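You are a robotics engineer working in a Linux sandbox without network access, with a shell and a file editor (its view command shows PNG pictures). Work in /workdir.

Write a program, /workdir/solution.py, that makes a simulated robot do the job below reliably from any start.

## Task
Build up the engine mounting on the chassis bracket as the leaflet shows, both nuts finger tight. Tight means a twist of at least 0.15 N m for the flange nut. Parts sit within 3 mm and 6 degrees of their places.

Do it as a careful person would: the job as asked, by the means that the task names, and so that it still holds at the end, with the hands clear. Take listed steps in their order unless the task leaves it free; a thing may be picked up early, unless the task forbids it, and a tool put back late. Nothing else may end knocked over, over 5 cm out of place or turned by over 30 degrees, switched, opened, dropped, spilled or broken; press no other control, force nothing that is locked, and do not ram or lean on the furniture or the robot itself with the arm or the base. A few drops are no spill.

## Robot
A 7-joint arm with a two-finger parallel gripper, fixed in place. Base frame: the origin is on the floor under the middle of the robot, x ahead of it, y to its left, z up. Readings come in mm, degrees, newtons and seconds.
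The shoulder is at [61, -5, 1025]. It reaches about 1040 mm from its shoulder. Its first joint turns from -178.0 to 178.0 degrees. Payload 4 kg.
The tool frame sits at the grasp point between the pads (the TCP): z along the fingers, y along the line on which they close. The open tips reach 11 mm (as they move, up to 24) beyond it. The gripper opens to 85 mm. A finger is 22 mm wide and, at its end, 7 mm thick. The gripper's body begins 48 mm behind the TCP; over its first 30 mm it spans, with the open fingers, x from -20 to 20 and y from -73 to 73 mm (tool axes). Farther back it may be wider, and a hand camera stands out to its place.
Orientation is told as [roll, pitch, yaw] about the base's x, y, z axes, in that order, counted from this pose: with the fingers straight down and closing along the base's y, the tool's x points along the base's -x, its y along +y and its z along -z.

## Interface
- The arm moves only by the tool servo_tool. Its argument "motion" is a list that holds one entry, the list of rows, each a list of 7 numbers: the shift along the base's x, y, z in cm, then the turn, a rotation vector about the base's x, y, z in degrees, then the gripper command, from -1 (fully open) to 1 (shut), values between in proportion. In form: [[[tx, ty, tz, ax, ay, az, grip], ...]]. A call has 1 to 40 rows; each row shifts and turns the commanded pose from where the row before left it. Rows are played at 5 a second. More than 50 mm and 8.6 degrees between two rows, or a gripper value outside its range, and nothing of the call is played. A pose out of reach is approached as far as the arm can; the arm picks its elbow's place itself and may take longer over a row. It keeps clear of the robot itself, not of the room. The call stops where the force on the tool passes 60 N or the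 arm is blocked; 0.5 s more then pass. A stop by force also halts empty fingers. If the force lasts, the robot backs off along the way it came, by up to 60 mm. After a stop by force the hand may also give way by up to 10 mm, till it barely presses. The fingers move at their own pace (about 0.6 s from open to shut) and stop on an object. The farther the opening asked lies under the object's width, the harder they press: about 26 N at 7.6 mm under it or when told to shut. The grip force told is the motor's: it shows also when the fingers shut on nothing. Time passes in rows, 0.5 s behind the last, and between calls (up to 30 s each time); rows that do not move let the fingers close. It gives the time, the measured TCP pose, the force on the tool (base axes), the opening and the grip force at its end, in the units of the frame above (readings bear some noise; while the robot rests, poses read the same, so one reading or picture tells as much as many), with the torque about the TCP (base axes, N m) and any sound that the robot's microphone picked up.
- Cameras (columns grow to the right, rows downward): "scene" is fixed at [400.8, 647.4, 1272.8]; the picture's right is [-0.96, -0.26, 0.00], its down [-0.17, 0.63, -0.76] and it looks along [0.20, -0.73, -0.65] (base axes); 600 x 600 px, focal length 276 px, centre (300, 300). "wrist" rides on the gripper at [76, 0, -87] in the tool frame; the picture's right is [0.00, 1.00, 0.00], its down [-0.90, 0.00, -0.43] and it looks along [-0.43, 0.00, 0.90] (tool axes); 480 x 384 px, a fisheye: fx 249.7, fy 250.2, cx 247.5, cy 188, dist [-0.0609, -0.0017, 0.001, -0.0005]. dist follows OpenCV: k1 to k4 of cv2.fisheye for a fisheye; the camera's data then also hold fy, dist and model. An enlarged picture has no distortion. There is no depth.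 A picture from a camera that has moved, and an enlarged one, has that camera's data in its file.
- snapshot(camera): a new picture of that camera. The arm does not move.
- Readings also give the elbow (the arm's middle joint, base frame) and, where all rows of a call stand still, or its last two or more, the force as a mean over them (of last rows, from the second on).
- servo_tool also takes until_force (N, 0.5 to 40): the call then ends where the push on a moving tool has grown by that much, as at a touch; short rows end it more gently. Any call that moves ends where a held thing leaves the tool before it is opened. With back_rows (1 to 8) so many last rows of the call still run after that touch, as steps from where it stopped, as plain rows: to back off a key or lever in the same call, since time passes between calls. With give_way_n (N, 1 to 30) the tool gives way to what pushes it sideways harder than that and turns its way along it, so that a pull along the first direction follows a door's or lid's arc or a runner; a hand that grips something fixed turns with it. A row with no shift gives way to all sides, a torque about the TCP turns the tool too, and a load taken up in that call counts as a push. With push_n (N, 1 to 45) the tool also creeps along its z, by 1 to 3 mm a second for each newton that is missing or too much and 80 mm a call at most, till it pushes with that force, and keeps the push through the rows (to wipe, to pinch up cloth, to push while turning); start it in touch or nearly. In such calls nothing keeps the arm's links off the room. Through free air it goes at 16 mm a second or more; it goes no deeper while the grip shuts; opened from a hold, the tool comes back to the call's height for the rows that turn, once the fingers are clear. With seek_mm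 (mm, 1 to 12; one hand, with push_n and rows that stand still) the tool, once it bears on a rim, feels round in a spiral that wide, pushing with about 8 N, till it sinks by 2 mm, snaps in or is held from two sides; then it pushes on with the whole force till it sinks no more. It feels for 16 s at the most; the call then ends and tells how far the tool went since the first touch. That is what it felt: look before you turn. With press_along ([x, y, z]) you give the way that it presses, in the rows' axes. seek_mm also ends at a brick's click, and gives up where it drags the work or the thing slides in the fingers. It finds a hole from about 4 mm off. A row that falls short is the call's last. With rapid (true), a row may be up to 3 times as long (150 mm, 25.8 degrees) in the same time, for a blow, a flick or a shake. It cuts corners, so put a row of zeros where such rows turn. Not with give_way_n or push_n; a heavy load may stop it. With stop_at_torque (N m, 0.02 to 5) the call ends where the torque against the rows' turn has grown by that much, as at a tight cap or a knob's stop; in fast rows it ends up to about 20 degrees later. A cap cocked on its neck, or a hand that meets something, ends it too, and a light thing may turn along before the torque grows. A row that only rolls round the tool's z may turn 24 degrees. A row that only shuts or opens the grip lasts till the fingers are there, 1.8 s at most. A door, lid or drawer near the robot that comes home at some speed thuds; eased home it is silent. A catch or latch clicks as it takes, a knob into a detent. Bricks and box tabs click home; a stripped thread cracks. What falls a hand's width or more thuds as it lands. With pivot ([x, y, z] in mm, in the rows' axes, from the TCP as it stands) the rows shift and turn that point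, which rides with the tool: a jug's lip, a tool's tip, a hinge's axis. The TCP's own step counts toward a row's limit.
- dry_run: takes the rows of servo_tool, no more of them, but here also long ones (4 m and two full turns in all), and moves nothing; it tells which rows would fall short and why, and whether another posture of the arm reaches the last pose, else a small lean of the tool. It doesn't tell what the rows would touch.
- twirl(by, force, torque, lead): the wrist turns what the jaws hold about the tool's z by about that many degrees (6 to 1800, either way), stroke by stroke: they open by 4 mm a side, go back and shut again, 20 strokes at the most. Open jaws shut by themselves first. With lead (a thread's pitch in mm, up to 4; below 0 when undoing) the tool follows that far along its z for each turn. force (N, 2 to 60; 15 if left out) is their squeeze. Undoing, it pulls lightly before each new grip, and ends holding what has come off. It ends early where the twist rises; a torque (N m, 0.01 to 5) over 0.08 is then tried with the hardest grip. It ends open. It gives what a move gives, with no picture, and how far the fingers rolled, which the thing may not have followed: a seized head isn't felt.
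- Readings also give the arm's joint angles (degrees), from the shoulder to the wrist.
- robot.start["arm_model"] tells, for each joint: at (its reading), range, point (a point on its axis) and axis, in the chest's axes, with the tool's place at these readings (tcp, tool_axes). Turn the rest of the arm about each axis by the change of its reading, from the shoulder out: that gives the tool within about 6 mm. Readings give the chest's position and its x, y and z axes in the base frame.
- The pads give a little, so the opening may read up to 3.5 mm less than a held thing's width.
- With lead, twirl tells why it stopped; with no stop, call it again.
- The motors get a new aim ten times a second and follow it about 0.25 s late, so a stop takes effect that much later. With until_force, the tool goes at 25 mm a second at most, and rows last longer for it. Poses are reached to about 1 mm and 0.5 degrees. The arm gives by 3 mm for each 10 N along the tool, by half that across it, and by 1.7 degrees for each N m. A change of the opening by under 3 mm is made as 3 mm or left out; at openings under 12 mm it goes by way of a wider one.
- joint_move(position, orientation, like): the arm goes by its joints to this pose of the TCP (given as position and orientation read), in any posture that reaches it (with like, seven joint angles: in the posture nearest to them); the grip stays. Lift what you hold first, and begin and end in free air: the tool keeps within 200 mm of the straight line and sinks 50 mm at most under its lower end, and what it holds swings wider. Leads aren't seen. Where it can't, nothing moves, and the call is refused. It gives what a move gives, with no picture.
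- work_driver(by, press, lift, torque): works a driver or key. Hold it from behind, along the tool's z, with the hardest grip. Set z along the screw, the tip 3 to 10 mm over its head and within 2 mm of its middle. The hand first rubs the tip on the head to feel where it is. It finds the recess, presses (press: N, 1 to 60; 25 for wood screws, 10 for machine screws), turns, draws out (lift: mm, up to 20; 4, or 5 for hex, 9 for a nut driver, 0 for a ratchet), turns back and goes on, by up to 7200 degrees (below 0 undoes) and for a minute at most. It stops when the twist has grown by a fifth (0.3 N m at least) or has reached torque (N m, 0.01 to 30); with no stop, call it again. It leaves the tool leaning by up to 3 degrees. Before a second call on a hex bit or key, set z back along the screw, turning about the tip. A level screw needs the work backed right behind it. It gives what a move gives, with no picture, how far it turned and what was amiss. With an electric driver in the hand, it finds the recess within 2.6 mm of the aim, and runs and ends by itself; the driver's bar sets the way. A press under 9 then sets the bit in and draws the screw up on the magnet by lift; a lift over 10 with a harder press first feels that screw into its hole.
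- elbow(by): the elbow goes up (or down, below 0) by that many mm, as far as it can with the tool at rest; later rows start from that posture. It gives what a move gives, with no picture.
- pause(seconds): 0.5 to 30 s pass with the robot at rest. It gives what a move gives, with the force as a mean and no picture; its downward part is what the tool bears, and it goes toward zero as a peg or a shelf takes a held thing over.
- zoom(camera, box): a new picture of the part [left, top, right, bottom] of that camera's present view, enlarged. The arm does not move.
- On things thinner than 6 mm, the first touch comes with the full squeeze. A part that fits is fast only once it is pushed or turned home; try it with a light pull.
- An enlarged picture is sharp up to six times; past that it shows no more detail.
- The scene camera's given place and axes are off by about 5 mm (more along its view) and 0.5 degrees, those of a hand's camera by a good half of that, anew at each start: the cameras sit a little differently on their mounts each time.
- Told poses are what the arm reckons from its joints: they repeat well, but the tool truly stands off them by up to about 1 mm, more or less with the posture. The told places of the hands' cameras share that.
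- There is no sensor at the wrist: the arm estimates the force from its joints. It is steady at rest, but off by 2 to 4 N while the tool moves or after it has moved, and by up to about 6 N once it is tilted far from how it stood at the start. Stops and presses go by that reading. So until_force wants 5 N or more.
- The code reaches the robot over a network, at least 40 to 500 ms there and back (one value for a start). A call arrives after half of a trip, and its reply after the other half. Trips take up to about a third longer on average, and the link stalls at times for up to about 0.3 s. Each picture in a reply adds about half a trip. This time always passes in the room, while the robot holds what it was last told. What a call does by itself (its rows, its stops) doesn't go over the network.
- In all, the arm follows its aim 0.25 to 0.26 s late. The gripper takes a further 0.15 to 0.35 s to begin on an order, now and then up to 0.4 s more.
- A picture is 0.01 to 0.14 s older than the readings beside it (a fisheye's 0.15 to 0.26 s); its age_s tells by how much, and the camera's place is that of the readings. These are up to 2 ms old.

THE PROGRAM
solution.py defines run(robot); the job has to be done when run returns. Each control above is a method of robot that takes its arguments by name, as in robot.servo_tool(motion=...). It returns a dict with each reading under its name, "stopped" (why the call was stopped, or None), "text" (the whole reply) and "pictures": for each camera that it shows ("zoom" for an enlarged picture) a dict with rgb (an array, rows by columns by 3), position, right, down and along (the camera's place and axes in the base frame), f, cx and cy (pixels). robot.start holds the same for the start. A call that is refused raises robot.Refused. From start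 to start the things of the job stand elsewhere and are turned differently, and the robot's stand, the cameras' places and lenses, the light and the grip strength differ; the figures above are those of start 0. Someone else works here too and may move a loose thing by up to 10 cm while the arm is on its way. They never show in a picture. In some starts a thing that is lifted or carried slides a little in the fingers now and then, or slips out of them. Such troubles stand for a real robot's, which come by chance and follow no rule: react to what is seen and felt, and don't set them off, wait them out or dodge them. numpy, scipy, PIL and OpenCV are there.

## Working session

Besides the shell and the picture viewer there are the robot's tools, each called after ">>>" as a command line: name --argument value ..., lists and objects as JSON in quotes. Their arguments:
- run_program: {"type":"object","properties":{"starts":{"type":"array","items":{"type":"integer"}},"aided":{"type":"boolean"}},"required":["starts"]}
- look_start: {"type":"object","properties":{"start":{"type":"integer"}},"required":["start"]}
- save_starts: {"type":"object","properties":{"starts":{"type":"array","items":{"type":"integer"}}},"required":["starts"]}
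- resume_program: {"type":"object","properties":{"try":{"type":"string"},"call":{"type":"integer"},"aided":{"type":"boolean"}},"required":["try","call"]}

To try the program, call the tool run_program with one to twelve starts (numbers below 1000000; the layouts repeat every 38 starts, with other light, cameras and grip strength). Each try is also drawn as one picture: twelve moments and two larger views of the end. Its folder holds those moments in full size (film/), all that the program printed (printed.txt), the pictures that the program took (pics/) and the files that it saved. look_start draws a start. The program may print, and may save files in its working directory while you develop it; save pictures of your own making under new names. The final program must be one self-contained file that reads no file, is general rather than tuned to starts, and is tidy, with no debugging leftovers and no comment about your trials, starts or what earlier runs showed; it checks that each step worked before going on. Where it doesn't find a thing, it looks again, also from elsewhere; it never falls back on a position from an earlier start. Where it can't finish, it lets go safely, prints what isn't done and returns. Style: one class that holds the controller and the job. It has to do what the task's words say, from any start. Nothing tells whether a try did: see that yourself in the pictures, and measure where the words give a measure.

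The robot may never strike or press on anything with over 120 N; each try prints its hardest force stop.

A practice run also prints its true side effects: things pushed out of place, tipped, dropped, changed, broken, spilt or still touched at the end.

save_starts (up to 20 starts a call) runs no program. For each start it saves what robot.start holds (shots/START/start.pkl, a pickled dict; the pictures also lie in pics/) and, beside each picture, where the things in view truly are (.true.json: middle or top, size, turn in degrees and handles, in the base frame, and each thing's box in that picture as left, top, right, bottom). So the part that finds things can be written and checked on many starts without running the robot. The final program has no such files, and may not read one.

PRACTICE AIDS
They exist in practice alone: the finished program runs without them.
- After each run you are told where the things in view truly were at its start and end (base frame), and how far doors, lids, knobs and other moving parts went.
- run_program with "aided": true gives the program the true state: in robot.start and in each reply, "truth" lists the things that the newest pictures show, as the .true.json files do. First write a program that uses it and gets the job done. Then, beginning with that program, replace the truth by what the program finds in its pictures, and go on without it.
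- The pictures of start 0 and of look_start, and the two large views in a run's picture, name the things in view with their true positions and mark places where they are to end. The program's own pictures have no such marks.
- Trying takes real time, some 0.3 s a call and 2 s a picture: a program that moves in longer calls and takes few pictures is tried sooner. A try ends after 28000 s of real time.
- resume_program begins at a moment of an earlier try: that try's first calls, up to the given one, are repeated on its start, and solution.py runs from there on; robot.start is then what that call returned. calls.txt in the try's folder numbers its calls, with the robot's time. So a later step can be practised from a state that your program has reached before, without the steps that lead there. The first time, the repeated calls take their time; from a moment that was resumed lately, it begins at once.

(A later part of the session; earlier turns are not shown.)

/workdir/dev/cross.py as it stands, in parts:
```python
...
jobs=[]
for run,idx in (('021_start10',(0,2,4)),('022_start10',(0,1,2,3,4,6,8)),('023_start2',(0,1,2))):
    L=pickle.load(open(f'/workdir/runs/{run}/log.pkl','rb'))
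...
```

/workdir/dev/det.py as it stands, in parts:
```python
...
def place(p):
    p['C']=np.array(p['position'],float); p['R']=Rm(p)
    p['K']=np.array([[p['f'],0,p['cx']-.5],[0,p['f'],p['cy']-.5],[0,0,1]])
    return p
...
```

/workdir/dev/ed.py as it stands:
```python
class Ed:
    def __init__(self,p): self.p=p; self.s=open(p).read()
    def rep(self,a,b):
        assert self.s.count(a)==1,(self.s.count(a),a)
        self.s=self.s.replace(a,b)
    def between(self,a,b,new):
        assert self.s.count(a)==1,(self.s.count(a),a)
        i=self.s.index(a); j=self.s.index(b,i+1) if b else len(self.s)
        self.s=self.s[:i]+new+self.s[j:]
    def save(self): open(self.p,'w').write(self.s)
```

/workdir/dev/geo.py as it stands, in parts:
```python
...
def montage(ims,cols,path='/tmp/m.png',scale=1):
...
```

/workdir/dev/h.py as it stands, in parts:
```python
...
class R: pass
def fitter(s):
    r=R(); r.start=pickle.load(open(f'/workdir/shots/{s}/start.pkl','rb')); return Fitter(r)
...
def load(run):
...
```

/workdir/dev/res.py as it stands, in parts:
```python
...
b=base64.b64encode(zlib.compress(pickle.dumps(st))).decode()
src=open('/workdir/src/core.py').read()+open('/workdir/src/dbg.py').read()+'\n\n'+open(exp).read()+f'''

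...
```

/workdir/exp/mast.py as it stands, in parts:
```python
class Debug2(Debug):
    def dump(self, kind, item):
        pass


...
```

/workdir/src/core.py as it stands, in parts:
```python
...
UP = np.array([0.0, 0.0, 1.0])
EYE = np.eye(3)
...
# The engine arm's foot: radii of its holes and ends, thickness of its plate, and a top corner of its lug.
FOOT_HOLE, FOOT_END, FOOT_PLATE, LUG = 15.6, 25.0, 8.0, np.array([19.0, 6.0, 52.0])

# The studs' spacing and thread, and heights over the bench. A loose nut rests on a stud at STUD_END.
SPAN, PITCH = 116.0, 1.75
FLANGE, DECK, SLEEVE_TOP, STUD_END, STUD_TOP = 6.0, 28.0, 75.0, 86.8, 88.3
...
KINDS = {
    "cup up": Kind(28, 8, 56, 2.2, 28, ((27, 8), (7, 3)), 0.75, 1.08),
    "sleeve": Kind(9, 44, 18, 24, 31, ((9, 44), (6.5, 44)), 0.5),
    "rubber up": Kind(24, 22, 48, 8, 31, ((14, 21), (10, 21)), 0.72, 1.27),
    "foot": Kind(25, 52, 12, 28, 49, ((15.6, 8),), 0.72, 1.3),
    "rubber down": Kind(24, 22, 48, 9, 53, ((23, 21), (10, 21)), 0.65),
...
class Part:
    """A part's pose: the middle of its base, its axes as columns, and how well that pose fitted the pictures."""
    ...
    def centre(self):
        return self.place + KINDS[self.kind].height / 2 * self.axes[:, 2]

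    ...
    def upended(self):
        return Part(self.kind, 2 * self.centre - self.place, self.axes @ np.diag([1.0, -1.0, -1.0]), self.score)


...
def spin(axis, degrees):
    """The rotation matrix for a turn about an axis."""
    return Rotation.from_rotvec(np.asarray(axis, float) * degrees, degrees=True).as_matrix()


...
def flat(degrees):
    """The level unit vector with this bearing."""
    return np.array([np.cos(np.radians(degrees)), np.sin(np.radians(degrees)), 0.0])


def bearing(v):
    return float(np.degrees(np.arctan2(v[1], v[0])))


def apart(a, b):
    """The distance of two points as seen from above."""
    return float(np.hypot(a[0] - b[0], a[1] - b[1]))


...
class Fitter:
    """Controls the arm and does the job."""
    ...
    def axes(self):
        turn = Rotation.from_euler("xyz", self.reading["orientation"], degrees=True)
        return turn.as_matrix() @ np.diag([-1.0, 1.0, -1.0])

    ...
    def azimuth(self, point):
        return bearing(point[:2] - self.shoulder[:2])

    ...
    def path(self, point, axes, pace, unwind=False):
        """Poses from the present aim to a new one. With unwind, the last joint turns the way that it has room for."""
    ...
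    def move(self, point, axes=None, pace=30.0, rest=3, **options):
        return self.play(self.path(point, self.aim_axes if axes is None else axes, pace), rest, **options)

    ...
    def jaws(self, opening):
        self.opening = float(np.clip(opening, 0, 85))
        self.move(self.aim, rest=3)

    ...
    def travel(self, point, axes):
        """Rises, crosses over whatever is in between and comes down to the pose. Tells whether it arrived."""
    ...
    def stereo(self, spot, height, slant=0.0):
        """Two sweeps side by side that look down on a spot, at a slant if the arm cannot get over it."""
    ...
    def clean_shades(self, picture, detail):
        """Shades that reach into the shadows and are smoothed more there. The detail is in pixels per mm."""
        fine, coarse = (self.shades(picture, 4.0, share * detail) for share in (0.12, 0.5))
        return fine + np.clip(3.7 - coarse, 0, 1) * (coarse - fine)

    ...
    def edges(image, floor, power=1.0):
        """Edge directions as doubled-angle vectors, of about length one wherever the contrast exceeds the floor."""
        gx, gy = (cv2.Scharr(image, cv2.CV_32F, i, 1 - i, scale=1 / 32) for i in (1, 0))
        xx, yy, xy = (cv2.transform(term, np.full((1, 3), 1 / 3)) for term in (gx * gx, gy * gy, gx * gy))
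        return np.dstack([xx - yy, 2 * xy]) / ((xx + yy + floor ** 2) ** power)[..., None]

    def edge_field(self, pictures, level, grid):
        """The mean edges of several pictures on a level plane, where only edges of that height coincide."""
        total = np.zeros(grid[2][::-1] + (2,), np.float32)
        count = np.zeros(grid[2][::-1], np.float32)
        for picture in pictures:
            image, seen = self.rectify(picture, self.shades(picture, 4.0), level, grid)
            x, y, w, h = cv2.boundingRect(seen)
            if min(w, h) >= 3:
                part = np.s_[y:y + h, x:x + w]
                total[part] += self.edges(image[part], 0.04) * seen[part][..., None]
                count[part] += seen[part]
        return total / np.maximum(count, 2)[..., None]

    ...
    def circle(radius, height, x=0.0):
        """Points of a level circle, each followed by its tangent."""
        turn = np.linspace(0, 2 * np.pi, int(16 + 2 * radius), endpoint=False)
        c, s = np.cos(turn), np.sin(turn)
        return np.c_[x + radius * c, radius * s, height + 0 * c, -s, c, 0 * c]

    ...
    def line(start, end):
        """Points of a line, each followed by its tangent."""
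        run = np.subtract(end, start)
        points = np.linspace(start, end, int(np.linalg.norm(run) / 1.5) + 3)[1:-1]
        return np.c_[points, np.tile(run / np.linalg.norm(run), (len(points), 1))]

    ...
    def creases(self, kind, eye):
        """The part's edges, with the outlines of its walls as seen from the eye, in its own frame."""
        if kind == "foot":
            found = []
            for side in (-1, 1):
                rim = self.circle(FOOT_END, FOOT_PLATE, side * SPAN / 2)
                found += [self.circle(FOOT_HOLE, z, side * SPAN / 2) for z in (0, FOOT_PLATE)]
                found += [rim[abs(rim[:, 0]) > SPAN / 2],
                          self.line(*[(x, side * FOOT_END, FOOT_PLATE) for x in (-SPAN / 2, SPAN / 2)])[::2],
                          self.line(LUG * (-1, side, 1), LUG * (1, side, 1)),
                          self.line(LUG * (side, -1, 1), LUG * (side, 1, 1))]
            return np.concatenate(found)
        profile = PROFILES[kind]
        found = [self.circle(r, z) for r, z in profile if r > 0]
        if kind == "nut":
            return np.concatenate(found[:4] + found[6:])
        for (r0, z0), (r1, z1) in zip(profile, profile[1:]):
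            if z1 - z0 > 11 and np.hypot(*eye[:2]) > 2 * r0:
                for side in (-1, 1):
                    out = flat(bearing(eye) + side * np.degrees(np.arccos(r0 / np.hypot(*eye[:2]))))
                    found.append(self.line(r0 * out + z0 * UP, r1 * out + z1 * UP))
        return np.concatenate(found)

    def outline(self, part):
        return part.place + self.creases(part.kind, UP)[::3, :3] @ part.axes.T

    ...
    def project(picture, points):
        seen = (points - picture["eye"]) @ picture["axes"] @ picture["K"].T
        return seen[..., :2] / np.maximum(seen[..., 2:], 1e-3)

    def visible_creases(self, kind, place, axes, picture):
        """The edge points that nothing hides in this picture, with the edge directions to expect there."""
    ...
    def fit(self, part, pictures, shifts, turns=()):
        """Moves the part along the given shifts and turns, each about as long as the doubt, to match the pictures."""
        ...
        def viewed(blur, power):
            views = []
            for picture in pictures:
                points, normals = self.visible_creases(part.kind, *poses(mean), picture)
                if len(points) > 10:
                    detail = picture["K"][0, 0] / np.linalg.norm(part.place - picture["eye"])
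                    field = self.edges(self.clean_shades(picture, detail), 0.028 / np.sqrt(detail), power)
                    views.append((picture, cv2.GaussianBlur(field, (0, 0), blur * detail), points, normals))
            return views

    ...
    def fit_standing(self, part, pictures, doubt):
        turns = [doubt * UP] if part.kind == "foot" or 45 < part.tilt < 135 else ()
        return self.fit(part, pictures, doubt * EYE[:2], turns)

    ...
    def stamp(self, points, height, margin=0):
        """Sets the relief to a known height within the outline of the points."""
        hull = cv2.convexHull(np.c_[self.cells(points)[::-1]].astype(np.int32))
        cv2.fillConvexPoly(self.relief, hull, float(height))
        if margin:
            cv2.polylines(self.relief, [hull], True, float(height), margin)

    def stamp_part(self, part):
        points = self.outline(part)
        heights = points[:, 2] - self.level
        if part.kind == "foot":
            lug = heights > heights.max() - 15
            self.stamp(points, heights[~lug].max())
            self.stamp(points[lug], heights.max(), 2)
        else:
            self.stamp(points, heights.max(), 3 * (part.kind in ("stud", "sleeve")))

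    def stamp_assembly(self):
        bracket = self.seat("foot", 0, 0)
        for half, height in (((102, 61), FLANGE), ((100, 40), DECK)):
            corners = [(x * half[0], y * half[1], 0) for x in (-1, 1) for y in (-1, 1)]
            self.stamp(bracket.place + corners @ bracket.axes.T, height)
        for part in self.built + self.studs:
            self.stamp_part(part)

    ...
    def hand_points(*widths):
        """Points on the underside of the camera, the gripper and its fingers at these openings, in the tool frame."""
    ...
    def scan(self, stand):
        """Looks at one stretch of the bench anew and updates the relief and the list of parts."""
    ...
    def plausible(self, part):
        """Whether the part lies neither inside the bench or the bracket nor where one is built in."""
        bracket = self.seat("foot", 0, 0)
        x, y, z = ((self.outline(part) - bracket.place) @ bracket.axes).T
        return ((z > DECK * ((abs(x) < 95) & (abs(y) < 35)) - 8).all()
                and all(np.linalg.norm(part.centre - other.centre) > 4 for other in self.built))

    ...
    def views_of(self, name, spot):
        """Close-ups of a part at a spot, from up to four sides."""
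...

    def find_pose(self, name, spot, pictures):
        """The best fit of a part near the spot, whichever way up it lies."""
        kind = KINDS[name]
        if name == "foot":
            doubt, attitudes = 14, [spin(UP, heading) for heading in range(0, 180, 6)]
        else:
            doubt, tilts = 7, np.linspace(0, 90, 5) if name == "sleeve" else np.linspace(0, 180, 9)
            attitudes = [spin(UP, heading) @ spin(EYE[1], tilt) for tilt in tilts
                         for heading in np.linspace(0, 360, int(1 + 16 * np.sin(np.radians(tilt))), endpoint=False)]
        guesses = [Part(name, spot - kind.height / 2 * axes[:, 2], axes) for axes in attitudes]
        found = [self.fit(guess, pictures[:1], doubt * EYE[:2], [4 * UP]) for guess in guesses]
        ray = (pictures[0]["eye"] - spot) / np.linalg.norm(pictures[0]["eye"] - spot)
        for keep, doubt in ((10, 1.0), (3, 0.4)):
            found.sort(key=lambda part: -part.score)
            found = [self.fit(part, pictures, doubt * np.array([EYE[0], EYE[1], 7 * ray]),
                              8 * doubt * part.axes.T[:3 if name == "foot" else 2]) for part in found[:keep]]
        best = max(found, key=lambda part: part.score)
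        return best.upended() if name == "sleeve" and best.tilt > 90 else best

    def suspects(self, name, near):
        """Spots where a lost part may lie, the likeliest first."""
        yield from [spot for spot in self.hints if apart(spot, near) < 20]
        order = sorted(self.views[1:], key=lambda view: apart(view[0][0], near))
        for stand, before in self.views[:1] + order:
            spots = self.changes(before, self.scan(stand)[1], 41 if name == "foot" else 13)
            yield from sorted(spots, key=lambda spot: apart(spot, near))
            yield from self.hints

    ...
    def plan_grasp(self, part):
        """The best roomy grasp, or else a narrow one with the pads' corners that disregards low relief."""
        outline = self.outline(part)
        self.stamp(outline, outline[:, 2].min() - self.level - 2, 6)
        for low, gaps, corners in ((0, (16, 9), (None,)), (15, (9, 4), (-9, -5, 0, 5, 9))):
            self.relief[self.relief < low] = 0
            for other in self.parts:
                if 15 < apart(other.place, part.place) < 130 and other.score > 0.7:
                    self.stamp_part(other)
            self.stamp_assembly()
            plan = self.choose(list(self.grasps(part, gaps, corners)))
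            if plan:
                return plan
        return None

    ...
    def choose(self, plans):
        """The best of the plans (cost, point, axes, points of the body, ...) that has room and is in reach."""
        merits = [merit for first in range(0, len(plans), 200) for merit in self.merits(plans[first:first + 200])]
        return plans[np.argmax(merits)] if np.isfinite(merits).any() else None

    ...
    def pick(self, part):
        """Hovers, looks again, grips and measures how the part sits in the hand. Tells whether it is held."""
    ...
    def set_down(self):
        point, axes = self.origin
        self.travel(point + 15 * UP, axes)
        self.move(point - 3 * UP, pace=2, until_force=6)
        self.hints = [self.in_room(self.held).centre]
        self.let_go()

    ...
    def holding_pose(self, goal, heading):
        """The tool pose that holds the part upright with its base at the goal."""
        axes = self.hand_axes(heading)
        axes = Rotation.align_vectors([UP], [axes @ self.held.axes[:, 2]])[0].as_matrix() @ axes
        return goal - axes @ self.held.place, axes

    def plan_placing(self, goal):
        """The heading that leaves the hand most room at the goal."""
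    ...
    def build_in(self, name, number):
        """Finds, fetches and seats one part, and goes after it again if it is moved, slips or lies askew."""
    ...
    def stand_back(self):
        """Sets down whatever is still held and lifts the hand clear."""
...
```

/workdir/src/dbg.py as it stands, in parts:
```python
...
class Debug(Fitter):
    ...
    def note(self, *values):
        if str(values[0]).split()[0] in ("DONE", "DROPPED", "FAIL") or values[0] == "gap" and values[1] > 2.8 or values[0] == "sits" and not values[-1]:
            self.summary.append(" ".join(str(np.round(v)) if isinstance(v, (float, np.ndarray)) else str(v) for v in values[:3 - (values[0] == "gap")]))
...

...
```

```bash
cd /workdir && cp src/core.py dev/core_042.py && python - <<'E'
import sys; sys.path.insert(0,'dev')
from ed import Ed
e=Ed('src/core.py')
e.rep('''            found = []
            for side in (-1, 1):
                rim = self.circle(FOOT_END, FOOT_PLATE, side * SPAN / 2)
                found += [self.circle(FOOT_HOLE, z, side * SPAN / 2) for z in (0, FOOT_PLATE)]
                found += [rim[abs(rim[:, 0]) > SPAN / 2],
                          self.line(*[(x, side * FOOT_END, FOOT_PLATE) for x in (-SPAN / 2, SPAN / 2)])[::2],
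                          self.line(LUG * (-1, side, 1), LUG * (1, side, 1)),
                          self.line(LUG * (side, -1, 1), LUG * (side, 1, 1))]
            return np.concatenate(found)
''','''            found, aslant = [], eye[2] < 0.5 * abs(eye[1])
            for side, z in product((-1, 1), (0, FOOT_PLATE)):
                rim = self.circle(FOOT_END, z, side * SPAN / 2)
                found.append(self.circle(FOOT_HOLE, z, side * SPAN / 2))
                if z or aslant:
                    found += [rim[abs(rim[:, 0]) > SPAN / 2],
                              self.line(*[(x, side * FOOT_END, z) for x in (-SPAN / 2, SPAN / 2)])[::2]]
            for x, y in ((1, 1), (1, -1), (-1, -1), (-1, 1)):
                found.append(self.line(LUG * (x, y, 1), LUG * (y, -x, 1)))
                if aslant:
                    found.append(self.line(LUG * (x, y, 1), LUG * (x, y, 0) + FOOT_PLATE * UP))
            return np.concatenate(found)
''')
e.rep('''            doubt, attitudes = 14, [spin(UP, heading) for heading in range(0, 180, 6)]
''','''            doubt, attitudes = 18, [spin(UP, heading) @ spin(EYE[0], tilt) for tilt in (0, TOPPLED, -TOPPLED)
                                    for heading in range(0, 180, 6)]
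''')
e.rep('''# The studs' spacing and thread''','''TOPPLED = 113.4  # its tilt when it rests on the plate's edge and the lug

# The studs' spacing and thread''')
e.s=e.s.replace("np.array([19.0, 6.0, 52.0])\n\nTOPPLED","np.array([19.0, 6.0, 52.0])\nTOPPLED")
e.save()
E
cat > dev/foot4.py <<'E'
from h import *
from multiprocessing import Pool
cases=[('042_start194',i) for i in (0,1,2,4,5,6,3,7)]+[('023_start2',9)]
Ls={r:load(r) for r in {c[0] for c in cases}}
def one(c):
    cv2.setNumThreads(1)
    run,i=c; L=Ls[run]; f=fitter(0)
    name,spot,pics,b,truth,nb=L['exams'][i]
    st=L['state']; f.level=st['level']; f.studs=[Part(**p) for p in st['studs']]; f.built=[Part(**p) for p in st['built']][:nb]
    t=time.time(); r=f.find_pose(name,spot,pics); t=time.time()-t
    print(c,spot,'->',r.centre,'tilt',round(r.tilt,1),'score',round(r.score,2),f.plausible(r),'low',round(f.outline(r)[:,2].min()-f.level,1),'t',round(t),flush=True)
    ims=[]
    for p in pics:
        size=300
        im=cv2.resize(p['rgb'],(size,size),interpolation=cv2.INTER_AREA); k=size/np.array(p['rgb'].shape[1::-1])
        pts,_=f.visible_creases(r.kind,r.place,r.axes,p)
        for q in (f.project(p,r.place+pts@r.axes.T)+.5)*k-.5: cv2.circle(im,tuple(np.round(q*8).astype(int)),4,(255,0,255),-1,cv2.LINE_AA,3)
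        cv2.putText(im,f"{i} {r.score:.2f}",(2,14),0,0.5,(0,255,0),1); ims.append(im)
    return ims
with Pool(4) as P: out=P.map(one,cases)
montage([im for o in (out[0],out[2],out[5],out[-1]) for im in o],4)
E
nproc; OMP_NUM_THREADS=1 python dev/foot4.py
```

```text
2
('042_start194', 0) [260.95 424.17 735.64] -> [258.19 454.47 725.39] tilt 110.2 score 0.35 False low -11.5 t 38
('042_start194', 1) [273.77 359.62 745.52] -> [251.01 383.88 735.25] tilt 112.9 score 0.84 True low -0.4 t 41
('042_start194', 4) [295.64 487.16 764.14] -> [247.19 468.78 767.69] tilt 8.8 score 0.35 False low 20.0 t 42
('042_start194', 2) [248.98 441.97 750.56] -> [248.17 419.   729.38] tilt 86.4 score 0.38 False low -16.7 t 42
('042_start194', 5) [184.91 486.09 757.46] -> [248.45 470.42 766.82] tilt 5.1 score 0.37 False low 19.9 t 40
('042_start194', 7) [378.24 640.39 719.52] -> [309.01 520.   725.23] tilt 113.5 score 0.5 False low -10.8 t 38
('042_start194', 6) [247.14 425.87 757.39] -> [248.31 414.93 747.57] tilt 95.9 score 0.37 True low 3.1 t 41
('042_start194', 3) [ 66.55 600.41 719.52] -> [ 90.91 623.06 733.04] tilt 103.2 score 0.19 False low -16.4 t 40
('023_start2', 9) [ 473.2  -182.76  736.06] -> [ 502.04 -180.93  763.65] tilt 13.6 score 0.9 True low 1.6 t 19
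```

```bash
cd /workdir && cat > dev/allexams.py <<'E'
"""collect all exams into one pickle"""
from h import *
import glob,os
out=[]
for d in sorted(glob.glob('/workdir/runs/*')):
    run=os.path.basename(d)
    if not os.path.exists(d+'/log.pkl') or not os.path.exists(d+'/printed.txt') or 'exam0' not in open(d+'/printed.txt').read(): continue
    try: L=load(run)
    except Exception as e: print(run,e); continue
    st=L['state']
    for i,ex in enumerate(L.get('exams',[])):
        if len(ex)!=6: continue
        name,spot,pics,b,truth,nb=ex
        out.append(dict(run=run,i=i,name=name,spot=spot,pics=pics,old=b,level=st['level'],studs=st['studs'],built=st['built'][:nb]))
    print(run,len(L.get('exams',[])),flush=True)
pickle.dump(out,open('/workdir/dev/exams.pkl','wb'))
print(len(out))
E
python dev/allexams.py | tr '\n' ';'; ls -la dev/exams.pkl; free -g
```

```text
021_start10 5;022_start10 9;023_start2 11;025_start10 20;026_start10 Ran out of input;027_start10 12;029_start0 4;029_start14 3;029_start9 1;030_start46 2;032_start38 1;032_start47 2;032_start54 2;032_start55 6;032_start88 19;036_start76 1;036_start84 1;042_start194 9;042_start86 2;042_start90 4;042_start91 8;122;-rw-r--r-- 1 agent agent 331504594 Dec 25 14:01 dev/exams.pkl
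               total        used        free      shared  buff/cache   available
Mem:               3           0           1           0           2           3
Swap:              0           0           0
```

```bash
cd /workdir && python - <<'E'
import sys; sys.path.insert(0,'dev')
from ed import Ed
e=Ed('src/core.py')
e.between('''    def find_pose(self, name, spot, pictures):''','''        ray = (pictures[0]["eye"] - spot)''','''    def slide(self, guess, picture, field, reach):
        """The guess, moved level within the reach to where its edges match those of the picture best."""
        points, normals = self.visible_creases(guess.kind, guess.place, guess.axes, picture)
        if len(points) < 10:
            return guess
        places = guess.place + np.mgrid[-1:1:45j, -1:1:45j, :1].reshape(3, -1).T * reach
        pixels = self.project(picture, places[:, None] + points @ guess.axes.T).astype(np.float32)
        scores = (cv2.remap(field, pixels, None, cv2.INTER_LINEAR) * normals).sum((1, 2)) / max(len(points), 40)
        return Part(guess.kind, places[np.argmax(scores)], guess.axes, scores.max())

    def find_pose(self, name, spot, pictures):
        """The best fit of a part near the spot, whichever way up it lies."""
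        if name == "foot":
            reach, blur = 44, 1.2
            attitudes = [spin(UP, heading) @ spin(EYE[0], tilt) for tilt in (0, TOPPLED, -TOPPLED)
                         for heading in range(0, 180, 3)]
        else:
            reach, blur = 17, 0.6
            tilts = np.linspace(0, 90, 7) if name == "sleeve" else np.linspace(0, 180, 13)
            attitudes = [spin(UP, heading) @ spin(EYE[1], tilt) for tilt in tilts
                         for heading in np.linspace(0, 360, int(1 + 24 * np.sin(np.radians(tilt))), endpoint=False)]
        field, found = self.picture_edges(pictures[0], spot, blur), []
        for axes in attitudes:
            guess = Part(name, spot - KINDS[name].height / 2 * axes[:, 2], axes)
            if name == "foot" and guess.tilt > 45:
                guess.place[2] += self.level - self.outline(guess)[:, 2].min()
            found.append(self.slide(guess, pictures[0], field, reach))
''')
e.rep('''                    detail = picture["K"][0, 0] / np.linalg.norm(part.place - picture["eye"])
                    field = self.edges(self.clean_shades(picture, detail), 0.028 / np.sqrt(detail), power)
                    views.append((picture, cv2.GaussianBlur(field, (0, 0), blur * detail), points, normals))
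''','''                    views.append((picture, self.picture_edges(picture, part.place, blur, power), points, normals))
''')
e.rep('''    def edge_field(self, pictures, level, grid):''','''    def picture_edges(self, picture, spot, blur, power=1.0):
        """The picture's edges, blurred by so many mm at the distance of the spot."""
        detail = picture["K"][0, 0] / np.linalg.norm(spot - picture["eye"])
        field = self.edges(self.clean_shades(picture, detail), 0.028 / np.sqrt(detail), power)
        return cv2.GaussianBlur(field, (0, 0), blur * detail)

    def edge_field(self, pictures, level, grid):''')
e.save()
E
cat > dev/cmpexams.py <<'E'
from h import *
import importlib
E=pickle.load(open('/workdir/dev/exams.pkl','rb'))
mod=importlib.import_module(sys.argv[1]); sel=sys.argv[2]; part,parts=int(sys.argv[3]),int(sys.argv[4])
E=[e for e in E if sel=='all' or sel in e['name']][part::parts]
cv2.setNumThreads(1)
r0=R(); r0.start=pickle.load(open('/workdir/shots/0/start.pkl','rb'))
for e in E:
    f=mod.Fitter(r0); f.level=e['level']; f.studs=[mod.Part(**p) for p in e['studs']]; f.built=[mod.Part(**p) for p in e['built']]
    if e['name'] not in mod.KINDS: continue
    t=time.time(); r=f.find_pose(e['name'],e['spot'],e['pics']); t=time.time()-t
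    o=mod.Part(**e['old'])
    print(f"{e['run']}:{e['i']} {e['name']:12s} old {o.score:.2f} t{o.tilt:4.0f} new {r.score:.2f} t{r.tilt:4.0f} moved {np.linalg.norm(o.centre-r.centre):5.1f} off {apart(r.centre,e['spot']):4.0f} z {r.centre[2]-f.level:4.0f} {'ok' if f.plausible(r) else 'IMPL'} {t:.0f}s",flush=True)
E
export OMP_NUM_THREADS=1 OPENBLAS_NUM_THREADS=1; python dev/cmpexams.py core foot 0 2 > /tmp/a0.txt & python dev/cmpexams.py core foot 1 2 > /tmp/a1.txt; wait; sort /tmp/a0.txt /tmp/a1.txt
```

```text
023_start2:9 foot         old 0.89 t  14 new 0.90 t  14 moved   0.0 off   29 z   44 ok 18s
042_start194:0 foot         old 0.61 t  20 new 0.86 t 113 moved 170.1 off   42 z   16 ok 19s
042_start194:1 foot         old 0.26 t   6 new 0.84 t 113 moved  17.8 off   33 z   16 ok 17s
042_start194:2 foot         old 0.54 t  58 new 0.43 t 112 moved  53.5 off   20 z   -3 IMPL 17s
042_start194:3 foot         old 0.18 t  19 new 0.20 t 103 moved 108.6 off   30 z    6 IMPL 18s
042_start194:4 foot         old 0.23 t  26 new 0.40 t 117 moved  43.5 off   52 z   -4 IMPL 17s
042_start194:5 foot         old 0.22 t  15 new 0.36 t 113 moved  33.6 off   54 z    7 IMPL 16s
042_start194:6 foot         old 0.52 t  57 new 0.85 t 113 moved  40.4 off   42 z   16 ok 19s
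042_start194:7 foot         old 0.21 t   7 new 0.22 t   3 moved   4.6 off   29 z   12 IMPL 18s
042_start194:8 foot         old 0.17 t  18 new 0.20 t 101 moved 108.3 off   22 z   20 ok 17s
```

```bash
cd /workdir && python - <<'E'
import sys; sys.path.insert(0,'dev')
from ed import Ed
e=Ed('src/core.py')
e.rep('''                guess.place[2] += self.level - self.outline(guess)[:, 2].min()
''','''                guess.place = np.r_[spot[:2], self.level + FOOT_END]
''')
e.save()
E
export OMP_NUM_THREADS=1 OPENBLAS_NUM_THREADS=1; (python dev/cmpexams.py core all 0 2 > /tmp/a0.txt & python dev/cmpexams.py core all 1 2 > /tmp/a1.txt; wait); sort -V /tmp/a0.txt /tmp/a1.txt
```

```text
021_start10:0 sleeve       old 0.22 t  87 new 0.19 t  85 moved  27.3 off    7 z   -3 IMPL 7s
021_start10:1 sleeve       old 0.18 t  83 new 0.17 t  82 moved  21.3 off   12 z  -12 IMPL 7s
021_start10:2 sleeve       old 0.27 t  90 new 0.24 t  89 moved   7.2 off   28 z  -12 IMPL 6s
021_start10:3 sleeve       old 0.21 t  85 new 0.19 t  62 moved  32.6 off   18 z   -7 IMPL 6s
021_start10:4 cup up       old 0.91 t   0 new 0.78 t 175 moved   5.7 off   19 z   26 IMPL 9s
022_start10:0 sleeve       old 0.71 t  89 new 0.71 t  89 moved   0.0 off    4 z    8 ok 7s
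022_start10:1 sleeve       old 0.83 t   0 new 0.84 t   0 moved   0.0 off    2 z   22 ok 7s
022_start10:2 nut          old 0.66 t 104 new 0.67 t 104 moved   0.0 off   13 z   11 ok 7s
022_start10:3 nut          old 0.77 t   1 new 0.79 t   1 moved   0.0 off    1 z    7 ok 8s
022_start10:4 rubber up    old 0.81 t 171 new 0.83 t 171 moved   0.0 off    0 z   12 ok 13s
022_start10:5 rubber up    old 0.85 t 180 new 0.88 t 180 moved   0.0 off    6 z   10 ok 13s
022_start10:6 rubber up    old 0.73 t  90 new 0.73 t  90 moved   0.0 off    3 z   23 ok 13s
022_start10:7 rubber up    old 0.91 t   0 new 0.92 t   0 moved   0.0 off    3 z   11 ok 13s
022_start10:8 cup up       old 0.90 t  10 new 0.91 t  10 moved   0.0 off    3 z    9 ok 10s
023_start2:0 sleeve       old 0.83 t   0 new 0.83 t   0 moved   0.1 off    1 z   28 ok 5s
023_start2:1 cup down     old 0.91 t  40 new 0.92 t  40 moved   0.0 off    3 z   21 ok 8s
023_start2:2 nut          old 0.64 t 102 new 0.65 t 102 moved   0.1 off    1 z   17 ok 7s
023_start2:3 nut          old 0.62 t 102 new 0.64 t 102 moved   0.0 off    0 z   17 ok 7s
023_start2:4 nut          old 0.62 t 102 new 0.63 t 102 moved   0.1 off    0 z   17 ok 8s
023_start2:5 nut          old 0.61 t 102 new 0.62 t 102 moved   0.0 off    0 z   17 ok 7s
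023_start2:6 nut          old 0.64 t 102 new 0.65 t 102 moved   0.0 off    0 z   16 ok 7s
023_start2:7 nut          old 0.62 t 102 new 0.64 t 102 moved   0.1 off    0 z   17 ok 7s
023_start2:8 nut          old 0.63 t 102 new 0.64 t 102 moved   0.1 off    0 z   17 ok 7s
023_start2:9 foot         old 0.89 t  14 new 0.90 t  14 moved   0.0 off   29 z   44 ok 16s
023_start2:10 sleeve       old 0.88 t   0 new 0.88 t   0 moved   0.0 off    4 z   50 ok 6s
025_start10:0 rubber down  old 0.90 t 180 new 0.91 t 180 moved   0.0 off    1 z   11 ok 11s
025_start10:1 rubber down  old 0.71 t  90 new 0.74 t  90 moved   0.0 off    6 z   23 ok 12s
025_start10:2 rubber down  old 0.85 t   0 new 0.87 t   0 moved   0.0 off   24 z   11 ok 10s
025_start10:3 rubber down  old 0.93 t 180 new 0.94 t 180 moved   0.0 off    2 z   11 ok 11s
025_start10:4 rubber down  old 0.71 t  90 new 0.71 t  90 moved   0.0 off    5 z   23 ok 11s
025_start10:5 rubber down  old 0.86 t   0 new 0.88 t   0 moved   0.0 off    6 z   11 ok 10s
025_start10:6 cup down     old 0.95 t   1 new 0.95 t   0 moved   0.0 off    3 z    4 ok 10s
025_start10:7 cup down     old 0.91 t  39 new 0.92 t  39 moved   0.0 off    7 z   21 ok 9s
025_start10:8 nut          old 0.68 t  33 new 0.75 t  60 moved  59.3 off   18 z   34 ok 7s
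025_start10:9 nut          old 0.74 t   0 new 0.57 t 162 moved   8.7 off    2 z   56 ok 7s
025_start10:10 nut          old 0.77 t   1 new 0.79 t   1 moved   0.0 off    0 z   64 ok 8s
025_start10:11 nut          old 0.77 t   1 new 0.79 t   1 moved   0.0 off    0 z   64 ok 8s
025_start10:12 nut          old 0.75 t   0 new 0.77 t   0 moved   0.0 off    0 z   64 ok 7s
025_start10:13 nut          old 0.80 t   1 new 0.79 t   1 moved   0.0 off    0 z   64 ok 8s
025_start10:14 nut          old 0.78 t   1 new 0.79 t   0 moved   0.0 off    0 z   64 ok 7s
025_start10:15 nut          old 0.75 t   0 new 0.78 t   1 moved   0.0 off    0 z   64 ok 7s
025_start10:16 nut          old 0.78 t   1 new 0.80 t   1 moved   0.0 off    0 z   64 ok 6s
025_start10:17 nut          old 0.75 t   0 new 0.76 t   1 moved   0.0 off    0 z   64 ok 7s
025_start10:18 nut          old 0.77 t   0 new 0.79 t   0 moved   0.0 off    0 z   64 ok 7s
025_start10:19 nut          old 0.78 t   1 new 0.78 t   1 moved   0.0 off    0 z   64 ok 7s
027_start10:0 nut          old 0.79 t   1 new 0.80 t   0 moved   0.0 off    0 z   64 ok 7s
027_start10:1 nut          old 0.75 t   1 new 0.76 t   1 moved   0.0 off    3 z   65 ok 8s
027_start10:2 nut          old 0.72 t   1 new 0.75 t   1 moved   0.0 off    3 z   64 ok 8s
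027_start10:3 nut          old 0.77 t   1 new 0.78 t   1 moved   0.0 off    0 z   65 ok 8s
027_start10:4 nut          old 0.77 t   1 new 0.78 t   1 moved   0.0 off    0 z   65 ok 7s
027_start10:5 nut          old 0.78 t   1 new 0.78 t   0 moved   0.0 off    0 z   64 ok 8s
027_start10:6 nut          old 0.78 t   1 new 0.78 t   0 moved   0.0 off    0 z   64 ok 7s
027_start10:7 nut          old 0.76 t   1 new 0.78 t   0 moved   0.1 off    0 z   64 ok 7s
027_start10:8 nut          old 0.78 t   1 new 0.79 t   0 moved   0.0 off    0 z   64 ok 7s
027_start10:9 nut          old 0.79 t   1 new 0.79 t   1 moved   0.0 off    0 z   64 ok 7s
027_start10:10 nut          old 0.75 t   1 new 0.77 t   1 moved   0.0 off    0 z   64 ok 8s
027_start10:11 nut          old 0.77 t   1 new 0.78 t   0 moved   0.0 off    0 z   64 ok 7s
029_start0:0 sleeve       old 0.83 t   0 new 0.84 t   0 moved   0.0 off    5 z   22 ok 7s
029_start0:1 sleeve       old 0.22 t  73 new 0.18 t  74 moved  50.8 off   13 z   -4 IMPL 6s
029_start0:2 sleeve       old 0.82 t   0 new 0.83 t   0 moved   0.0 off    8 z   22 ok 7s
029_start0:3 cup down     old 0.94 t   0 new 0.95 t   0 moved   0.0 off    0 z    4 ok 10s
029_start9:0 rubber up    old 0.82 t   0 new 0.85 t   0 moved   0.0 off    6 z   11 ok 12s
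029_start14:0 nut          old 0.63 t  94 new 0.64 t  93 moved   0.0 off   10 z   11 ok 7s
029_start14:1 nut          old 0.56 t 104 new 0.57 t 104 moved   0.0 off    3 z   10 ok 7s
029_start14:2 nut          old 0.73 t   1 new 0.75 t   0 moved   0.0 off   18 z    7 ok 6s
030_start46:0 rubber up    old 0.88 t   0 new 0.89 t   0 moved   0.0 off    5 z   11 ok 12s
030_start46:1 cup down     old 0.93 t   0 new 0.93 t   0 moved   0.0 off    2 z    4 ok 10s
032_start38:0 rubber down  old 0.63 t   1 new 0.73 t   1 moved   0.1 off    6 z   12 ok 11s
032_start47:0 cup up       old 0.90 t   0 new 0.91 t   0 moved   0.0 off    7 z    4 ok 9s
032_start47:1 cup up       old 0.92 t   0 new 0.92 t   0 moved   0.0 off    8 z    4 ok 10s
032_start54:0 rubber down  old 0.84 t   0 new 0.88 t   0 moved   0.1 off    6 z   11 ok 12s
032_start54:1 cup down     old 0.95 t   0 new 0.95 t   0 moved   0.0 off    2 z    5 ok 9s
032_start55:0 sleeve       old 0.70 t  90 new 0.21 t  73 moved  41.3 off    8 z   25 ok 6s
032_start55:1 sleeve       old 0.64 t  90 new 0.64 t  90 moved   0.0 off   13 z    9 ok 7s
032_start55:2 sleeve       old 0.74 t  89 new 0.74 t  90 moved   0.5 off    3 z   10 ok 4s
032_start55:3 sleeve       old 0.73 t   0 new 0.74 t   0 moved   0.2 off    1 z   22 ok 7s
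032_start55:4 rubber up    old 0.84 t   0 new 0.87 t   1 moved   0.0 off    8 z   11 ok 13s
032_start55:5 cup down     old 0.89 t   1 new 0.90 t   0 moved   0.0 off    3 z    4 ok 9s
032_start88:0 rubber down  old 0.45 t  62 new 0.37 t  62 moved  23.6 off   13 z    6 IMPL 8s
032_start88:1 rubber down  old 0.76 t  48 new 0.69 t  63 moved   9.9 off    5 z   41 IMPL 11s
032_start88:2 rubber down  old 0.49 t  82 new 0.87 t  73 moved  30.6 off    4 z   39 IMPL 5s
032_start88:3 rubber down  old 0.70 t 122 new 0.58 t  66 moved   6.2 off   13 z   37 IMPL 9s
032_start88:4 rubber down  old 0.51 t  82 new 0.49 t 124 moved  17.3 off   13 z   32 IMPL 6s
032_start88:5 rubber down  old 0.73 t 122 new 0.71 t 111 moved   7.6 off   12 z   38 IMPL 10s
032_start88:6 rubber down  old 0.81 t  45 new 0.68 t  69 moved  26.4 off   15 z   18 IMPL 6s
032_start88:7 rubber down  old 0.52 t  81 new 0.92 t 122 moved  26.5 off    3 z   35 IMPL 5s
032_start88:8 rubber down  old 0.80 t 121 new 0.57 t  84 moved  15.0 off   21 z   40 IMPL 11s
032_start88:9 rubber down  old 0.48 t  69 new 0.46 t  58 moved  25.9 off   12 z   28 IMPL 5s
032_start88:10 rubber down  old 0.62 t 115 new 0.55 t  65 moved   3.1 off   16 z   39 IMPL 11s
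032_start88:11 rubber down  old 0.58 t  87 new 0.52 t 112 moved  22.3 off   16 z   35 IMPL 8s
032_start88:12 rubber down  old 0.81 t  45 new 0.91 t 134 moved   4.2 off    9 z   37 IMPL 6s
032_start88:13 rubber down  old 0.51 t  81 new 0.90 t  93 moved  31.3 off    7 z   36 IMPL 5s
032_start88:14 rubber down  old 0.79 t  50 new 0.57 t  84 moved  16.6 off   22 z   39 IMPL 11s
032_start88:15 rubber down  old 0.51 t  81 new 0.84 t  96 moved  30.8 off    9 z   36 IMPL 6s
032_start88:16 rubber down  old 0.66 t 118 new 0.72 t 112 moved   3.8 off   13 z   40 IMPL 11s
032_start88:17 rubber down  old 0.57 t  83 new 0.54 t 111 moved  24.2 off   17 z   35 IMPL 7s
032_start88:18 rubber down  old 0.66 t 113 new 0.91 t 134 moved   9.0 off    9 z   37 IMPL 7s
036_start76:0 rubber up    old 0.89 t  17 new 0.88 t  17 moved   0.0 off    2 z   80 ok 14s
036_start84:0 rubber down  old 0.88 t   0 new 0.88 t   0 moved   0.0 off    9 z   11 ok 11s
042_start86:0 rubber down  old 0.87 t   0 new 0.87 t   0 moved   0.0 off   11 z   12 ok 12s
042_start86:1 rubber down  old 0.84 t   1 new 0.84 t   1 moved   0.0 off    2 z   11 ok 13s
042_start90:0 rubber up    old 0.91 t   0 new 0.91 t   0 moved   0.0 off    1 z   11 ok 13s
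042_start90:1 rubber up    old 0.24 t 110 new 0.24 t 111 moved   1.0 off    3 z   -8 IMPL 12s
042_start90:2 rubber up    old 0.91 t   0 new 0.91 t   0 moved   0.0 off    9 z   11 ok 13s
042_start90:3 cup down     old 0.95 t   0 new 0.95 t   0 moved   0.0 off    3 z    3 ok 6s
042_start91:0 cup up       old 0.91 t   0 new 0.91 t   0 moved   0.0 off    7 z    4 ok 9s
042_start91:1 rubber up    old 0.78 t   0 new 0.78 t   0 moved   0.0 off   27 z   11 ok 12s
042_start91:2 rubber up    old 0.69 t   0 new 0.69 t   0 moved   0.0 off    0 z   11 ok 12s
042_start91:3 rubber up    old 0.68 t   0 new 0.68 t   0 moved   0.0 off    0 z   11 ok 12s
042_start91:4 rubber up    old 0.68 t   0 new 0.68 t   0 moved   0.1 off    0 z   11 ok 12s
042_start91:5 rubber up    old 0.67 t   0 new 0.67 t   0 moved   0.0 off    0 z   11 ok 13s
042_start91:6 rubber up    old 0.70 t   0 new 0.70 t   0 moved   0.0 off    0 z   11 ok 13s
042_start91:7 rubber down  old 0.84 t   0 new 0.83 t   0 moved   0.1 off   29 z   11 ok 12s
042_start194:0 foot         old 0.61 t  20 new 0.86 t 113 moved 170.0 off   42 z   16 ok 18s
042_start194:1 foot         old 0.26 t   6 new 0.84 t 113 moved  17.8 off   33 z   16 ok 18s
042_start194:2 foot         old 0.54 t  58 new 0.87 t 113 moved  40.7 off   58 z   15 ok 20s
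042_start194:3 foot         old 0.18 t  19 new 0.19 t 103 moved 117.7 off   32 z   17 ok 19s
042_start194:4 foot         old 0.23 t  26 new 0.22 t   8 moved  15.0 off   52 z   51 ok 16s
042_start194:5 foot         old 0.22 t  15 new 0.13 t  17 moved  80.7 off   60 z   31 IMPL 15s
042_start194:6 foot         old 0.52 t  57 new 0.85 t 113 moved  40.4 off   42 z   16 ok 18s
042_start194:7 foot         old 0.21 t   7 new 0.22 t   3 moved   4.6 off   29 z   12 IMPL 17s
042_start194:8 foot         old 0.17 t  18 new 0.19 t   7 moved 129.0 off   39 z    3 IMPL 18s
```

```bash
cd /workdir && python - <<'E'
import sys; sys.path.insert(0,'dev')
from ed import Ed
e=Ed('src/core.py')
e.between('''    def slide(self, guess, picture, field, reach):''','''    def suspects(self''','''    def slide(self, guess, picture, field):
        """The guess, moved level to where its edges match those of the picture best."""
        points, normals = self.visible_creases(guess.kind, guess.place, guess.axes, picture)
        if len(points) < 10:
            return guess
        places = guess.place + np.mgrid[-44:45:2, -44:45:2, :1].reshape(3, -1).T
        pixels = self.project(picture, places[:, None] + points @ guess.axes.T).astype(np.float32)
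        scores = (cv2.remap(field, pixels, None, cv2.INTER_LINEAR) * normals).sum((1, 2)) / max(len(points), 40)
        return Part(guess.kind, places[np.argmax(scores)], guess.axes, scores.max())

    def rough_poses(self, name, spot, picture):
        """Fits to one picture that start from all the ways in which the part may lie near the spot."""
        if name == "foot":
            field, side = self.picture_edges(picture, spot, 1.2), self.level + FOOT_END
            return [self.slide(Part(name, np.r_[spot[:2], z], spin(UP, heading) @ spin(EYE[0], tilt)), picture, field)
                    for z, tilt in ((max(spot[2] - 17, self.level), 0), (side, TOPPLED), (side, -TOPPLED))
                    for heading in range(0, 180, 3)]
        tilts = np.linspace(0, 90, 5) if name == "sleeve" else np.linspace(0, 180, 9)
        attitudes = [spin(UP, heading) @ spin(EYE[1], tilt) for tilt in tilts
                     for heading in np.linspace(0, 360, int(1 + 16 * np.sin(np.radians(tilt))), endpoint=False)]
        return [self.fit(Part(name, spot - KINDS[name].height / 2 * axes[:, 2], axes), [picture], 7 * EYE[:2], [4 * UP])
                for axes in attitudes]

    def find_pose(self, name, spot, pictures):
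        """The best fit of a part near the spot, whichever way up it lies."""
        found = sorted(self.rough_poses(name, spot, pictures[0]), key=lambda part: -part.score)
        ray = (pictures[0]["eye"] - spot) / np.linalg.norm(pictures[0]["eye"] - spot)
        for keep, doubt in ((10, 1.0), (3, 0.4)):
            found = [self.fit(part, pictures, doubt * np.array([EYE[0], EYE[1], 7 * ray]),
                              8 * doubt * part.axes.T[:3 if name == "foot" else 2]) for part in found[:keep]]
            found.sort(key=lambda part: -part.score - self.plausible(part))
        return found[0].upended() if name == "sleeve" and found[0].tilt > 90 else found[0]

''')
e.rep('''        if part.kind == "foot":
            return [(part, kind.tips, kind.width, heading) for heading in (0, 180)]
''','''        if part.kind == "foot" and part.tilt <= 45:
            return [(part, kind.tips, kind.width, heading) for heading in (0, 180)]
        if part.kind == "foot":
            along, across = part.axes[:, 0], flat(bearing(part.axes[:, 0]) - 90)
            axes = np.c_[across, along, np.cross(across, along)]
            stand = Part(part.kind, part.place + 35 * part.axes[:, 2] - 12 * axes[:, 2], axes)
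            return [(stand, 2.5, 2 * LUG[0], heading) for heading in (0, 180)]
''')
e.rep('''        self.stamp(outline, outline[:, 2].min() - self.level - 2, 6)
''','''        self.stamp(outline, outline[:, 2].min() - self.level - 2, 6)
        if part.kind == "foot" and part.tilt > 45:
            plate = outline[(outline - part.place) @ part.axes[:, 2] < FOOT_PLATE + 1]
            self.stamp(plate, plate[:, 2].max() - self.level)
''')
e.save()
E
awk 'length>120' src/core.py; cat > exp/topple.py <<'E'


def experiment(f):
    stands = [(f.middle + a * f.sideways + b * f.inward, 370, slant) for a, b, slant in ((-20, -50, 0),)]
    f.views = [(s, f.stereo(*s)) for s in stands]
    f.hints = [np.array([261.0, 424, 736])]
    find = f.find
    first = [f.hints[0]]
    f.find = lambda name, lost: find(name, first.pop() if first else lost)
    try:
        f.build_in("foot", 0)
        f.summary.append("ok")
    except Stuck as e:
        f.note("FAIL", str(e))
    del f.find
    f.stand_back()
E
python dev/res.py 042_start194 540 exp/topple.py
```

```text
(no output)
```

>>> resume_program --try "042_start194" --call 540

```text
start 194: the program ran to its end; ended at 1127 s after 97 calls; force stops 0; side effects: none; picture: runs/043_start194/film.png
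truly, at the start (base frame, mm): 
truly, at the end (base frame, mm): 
[963] exam0 foot [261. 424. 736.] -> [250.99 383.76 734.74] tilt 112.94 score 0.86 cpu 19.12
[988] detect cup_down(-248,-43)0.97 cup_down(249,14)0.92 rubber_down(-162,-117)0.91 rubber_down(210,-145)0.89 nut(-159,-23)0.76
[988] plan foot [250.29 407.69 744.87] tilt 112.94 reach 449 twist 26 (15, np.float64(38.0), 9)
[999]   fit0 foot 0.9 shift [ 0.04 -0.07  0.01] turn [ 0. -0. -0.] w 47.2
[999]   fit1 foot 0.19 shift [ 2.07 -1.39  0.55] turn [-0.01 -0.    0.03] w 47.2
[1010]   jaws 0 38.0 32.8 [-1.5, 0.8, 4.4]
[1010]   fit2 foot 0.9 shift [-0.17 -1.02 -0.04] turn [ 0.03 -0.   -0.13] w 38.0
[1014]   fit3 foot 0.91 shift [-0.22 -0.03  0.45] turn [ 0.08  0.23 -0.  ] w 38.0
[1014] set_down [152.54 604.09 771.83] lean -42.0 tilt 56.27
[1014]   route 20 bow 0.0 top 153.24
[1030]   jaws 51.0 51.5 0.1 [-0.1, 0.2, -0.5]
[1050] exam1 foot [151.7  605.41 754.22] -> [123.57 617.89 745.02] tilt 0.13 score 0.88 cpu 17.64
[1074] detect foot(121,139)0.90 cup_down(249,14)0.95 nut(275,130)0.73
[1074] plan foot [123.54 617.83 719.02] tilt 0.13 reach 622 twist -18 (0, 12, 16)
[1085]   fit4 foot 0.91 shift [-0.15 -0.16 -0.  ] turn [ 0.    0.   -0.01] w 28.0
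[1085]   fit5 foot 0.32 shift [ 0.32 -6.61 -0.01] turn [ 0.    0.   -0.03] w 28.0
[1094]   jaws 0 12.0 32.5 [-1.4, 0.8, 0.2]
[1094]   fit6 foot 0.88 shift [0.22 0.01 0.  ] turn [ 0.    0.   -0.01] w 12.0
[1096] STATE 617 before put_on foot
[1096] placing 0.0 lean 0.26
[1096]   route 14 bow 35.8 top 152.84
[1102]   fit7 foot 0.92 shift [-0.14 -0.54  0.21] turn [0.22 0.11 0.  ] w 12.0
[1108] gap -0.62 [1.1, 0.2, -4.4] stopped in row 20: the force on the tool changed by as much as was asked; the commanded pose now lies on the row's line, as far along as the tool got
[1110]   jaws 25.0 24.8 0.0 [0.2, 0.1, 0.6]
[1114]   fit8 foot 0.92 shift [-0.37 -1.09  0.74] turn [0. 0. 0.] w 70.5
[1114] sits foot 0 49 True
[1124] FAIL 7
```

```bash
cd /workdir && grep -h "before put_on foot" runs/042_start115/printed.txt runs/042_start125/printed.txt runs/042_start86/printed.txt; cat > exp/dropfoot.py <<'E'


def experiment(f):
    stands = [(f.middle + a * f.sideways + b * f.inward, 370, slant) for a, b, slant in ((-20, -50, 0), (-190, -50, 0), (-190, 150, 22), (90, 150, 22), (150, -50, 0))]
    f.views = [(s, f.stereo(*s)) for s in stands]
    f.built_before = list(f.built)
    put_on, rng = f.put_on, np.random.default_rng(SEED)
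    todo = []

    def dropping(number):
        if not todo:
            return put_on(number)
        u, n, turn = todo.pop()
        goal = f.seat("foot", 0, STUD_TOP + 12).place + u * f.sideways + n * f.inward
        f.travel(*f.holding_pose(goal, f.plan_placing(f.seat("foot", 0, 49).place) + turn))
        f.note("FAIL test drop", u, n, turn)
        f.held = None
        f.jaws(30)
        raise Dropped

    f.put_on = dropping
    for trial in range(TRIALS):
        todo.append((round(rng.uniform(-25, 25)), round(rng.choice([-1, 1]) * rng.uniform(5, 35)), round(rng.uniform(-25, 25))))
        try:
            if trial:
                f.built = list(f.built_before)
                seat = f.fit_standing(f.seat("foot", 0, 49), f.views_of("foot", f.seat("foot", 0, 60).place)[:1], 1.0)
                find = f.find
                first = [seat]
                f.find = lambda name, lost: find(name, lost)
                assert f.pick(seat)
                f.move(f.aim + 45 * UP, pace=6)
                f.origin = None
                f.stamp_assembly()
                where = f.spots[-2 if len(f.spots) > 6 else -1]
                plans = [(abs(t) / 30, *f.holding_pose(sp, f.azimuth(sp) + t), np.r_[f.outline(f.held), f.hand_points(25)]) for sp in f.spots for t in range(-120, 121, 15)]
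                f.origin = f.choose(plans)[1:3]
                f.set_down()
                f.scan((np.r_[f.hints[0][:2], f.level], 330, 0))
                f.views = [(s, f.stereo(*s)) for s in stands]
                del f.find
            f.build_in("foot", 0)
            f.summary.append("ok")
        except Stuck as e:
            f.note("FAIL", str(e))
            break
    del f.put_on
    f.stand_back()
    print(" " * 2500)
    print(f.summary)


SEED, TRIALS = 1, 6
E
grep -h "look_for foot" runs/042_start115/printed.txt runs/042_start125/printed.txt runs/042_start86/printed.txt
```

```text
[577] STATE 416 before put_on foot
[555] STATE 347 before put_on foot
[631] STATE 406 before put_on foot
[552] STATE 398 look_for foot
[522] STATE 328 look_for foot
[596] STATE 385 look_for foot
```

```bash
cd /workdir && python dev/res.py 042_start115 398 exp/dropfoot.py
```

```text
(no output)
```

>>> resume_program --try "042_start115" --call 398

```text
start 115: the program crashed; ended at 2255 s after 1065 calls; force stops 0; side effects: none; picture: runs/044_start115/film.png
truly, at the start (base frame, mm): 
truly, at the end (base frame, mm): 
                                                                                                                                                                                                                                                                                                                                                                                                                                                                                                                                                                                                                                                                                                                                                                                                                                                                                                                                                                                                                                                                                                                                                                                                                                                              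                                                                                                                                                                                                                                                                                                                                                                                                                                                                                                            
['FAIL test drop 1 9', 'sits foot 0', 'ok', 'FAIL test drop -9 18', 'sits foot 0', 'ok', 'FAIL test drop -5 6', 'sits foot 0', 'ok', 'FAIL test drop 2 15', 'sits foot 0', 'FAIL doubts 1', 'FAIL no foot was found', 'FAIL 6']
Traceback (most recent call last):
  File "solution.py", line 1639, in run
    f.save()
    ~~~~~~^^
  File "solution.py", line 1545, in save
    pickle.dump(self.states, open("states.pkl", "wb"))
    ~~~~~~~~~~~^^^^^^^^^^^^^^^^^^^^^^^^^^^^^^^^^^^^^^^
_pickle.PicklingError: Can't pickle <class '<run_path>.Part'>: import of module '<run_path>' failed
```

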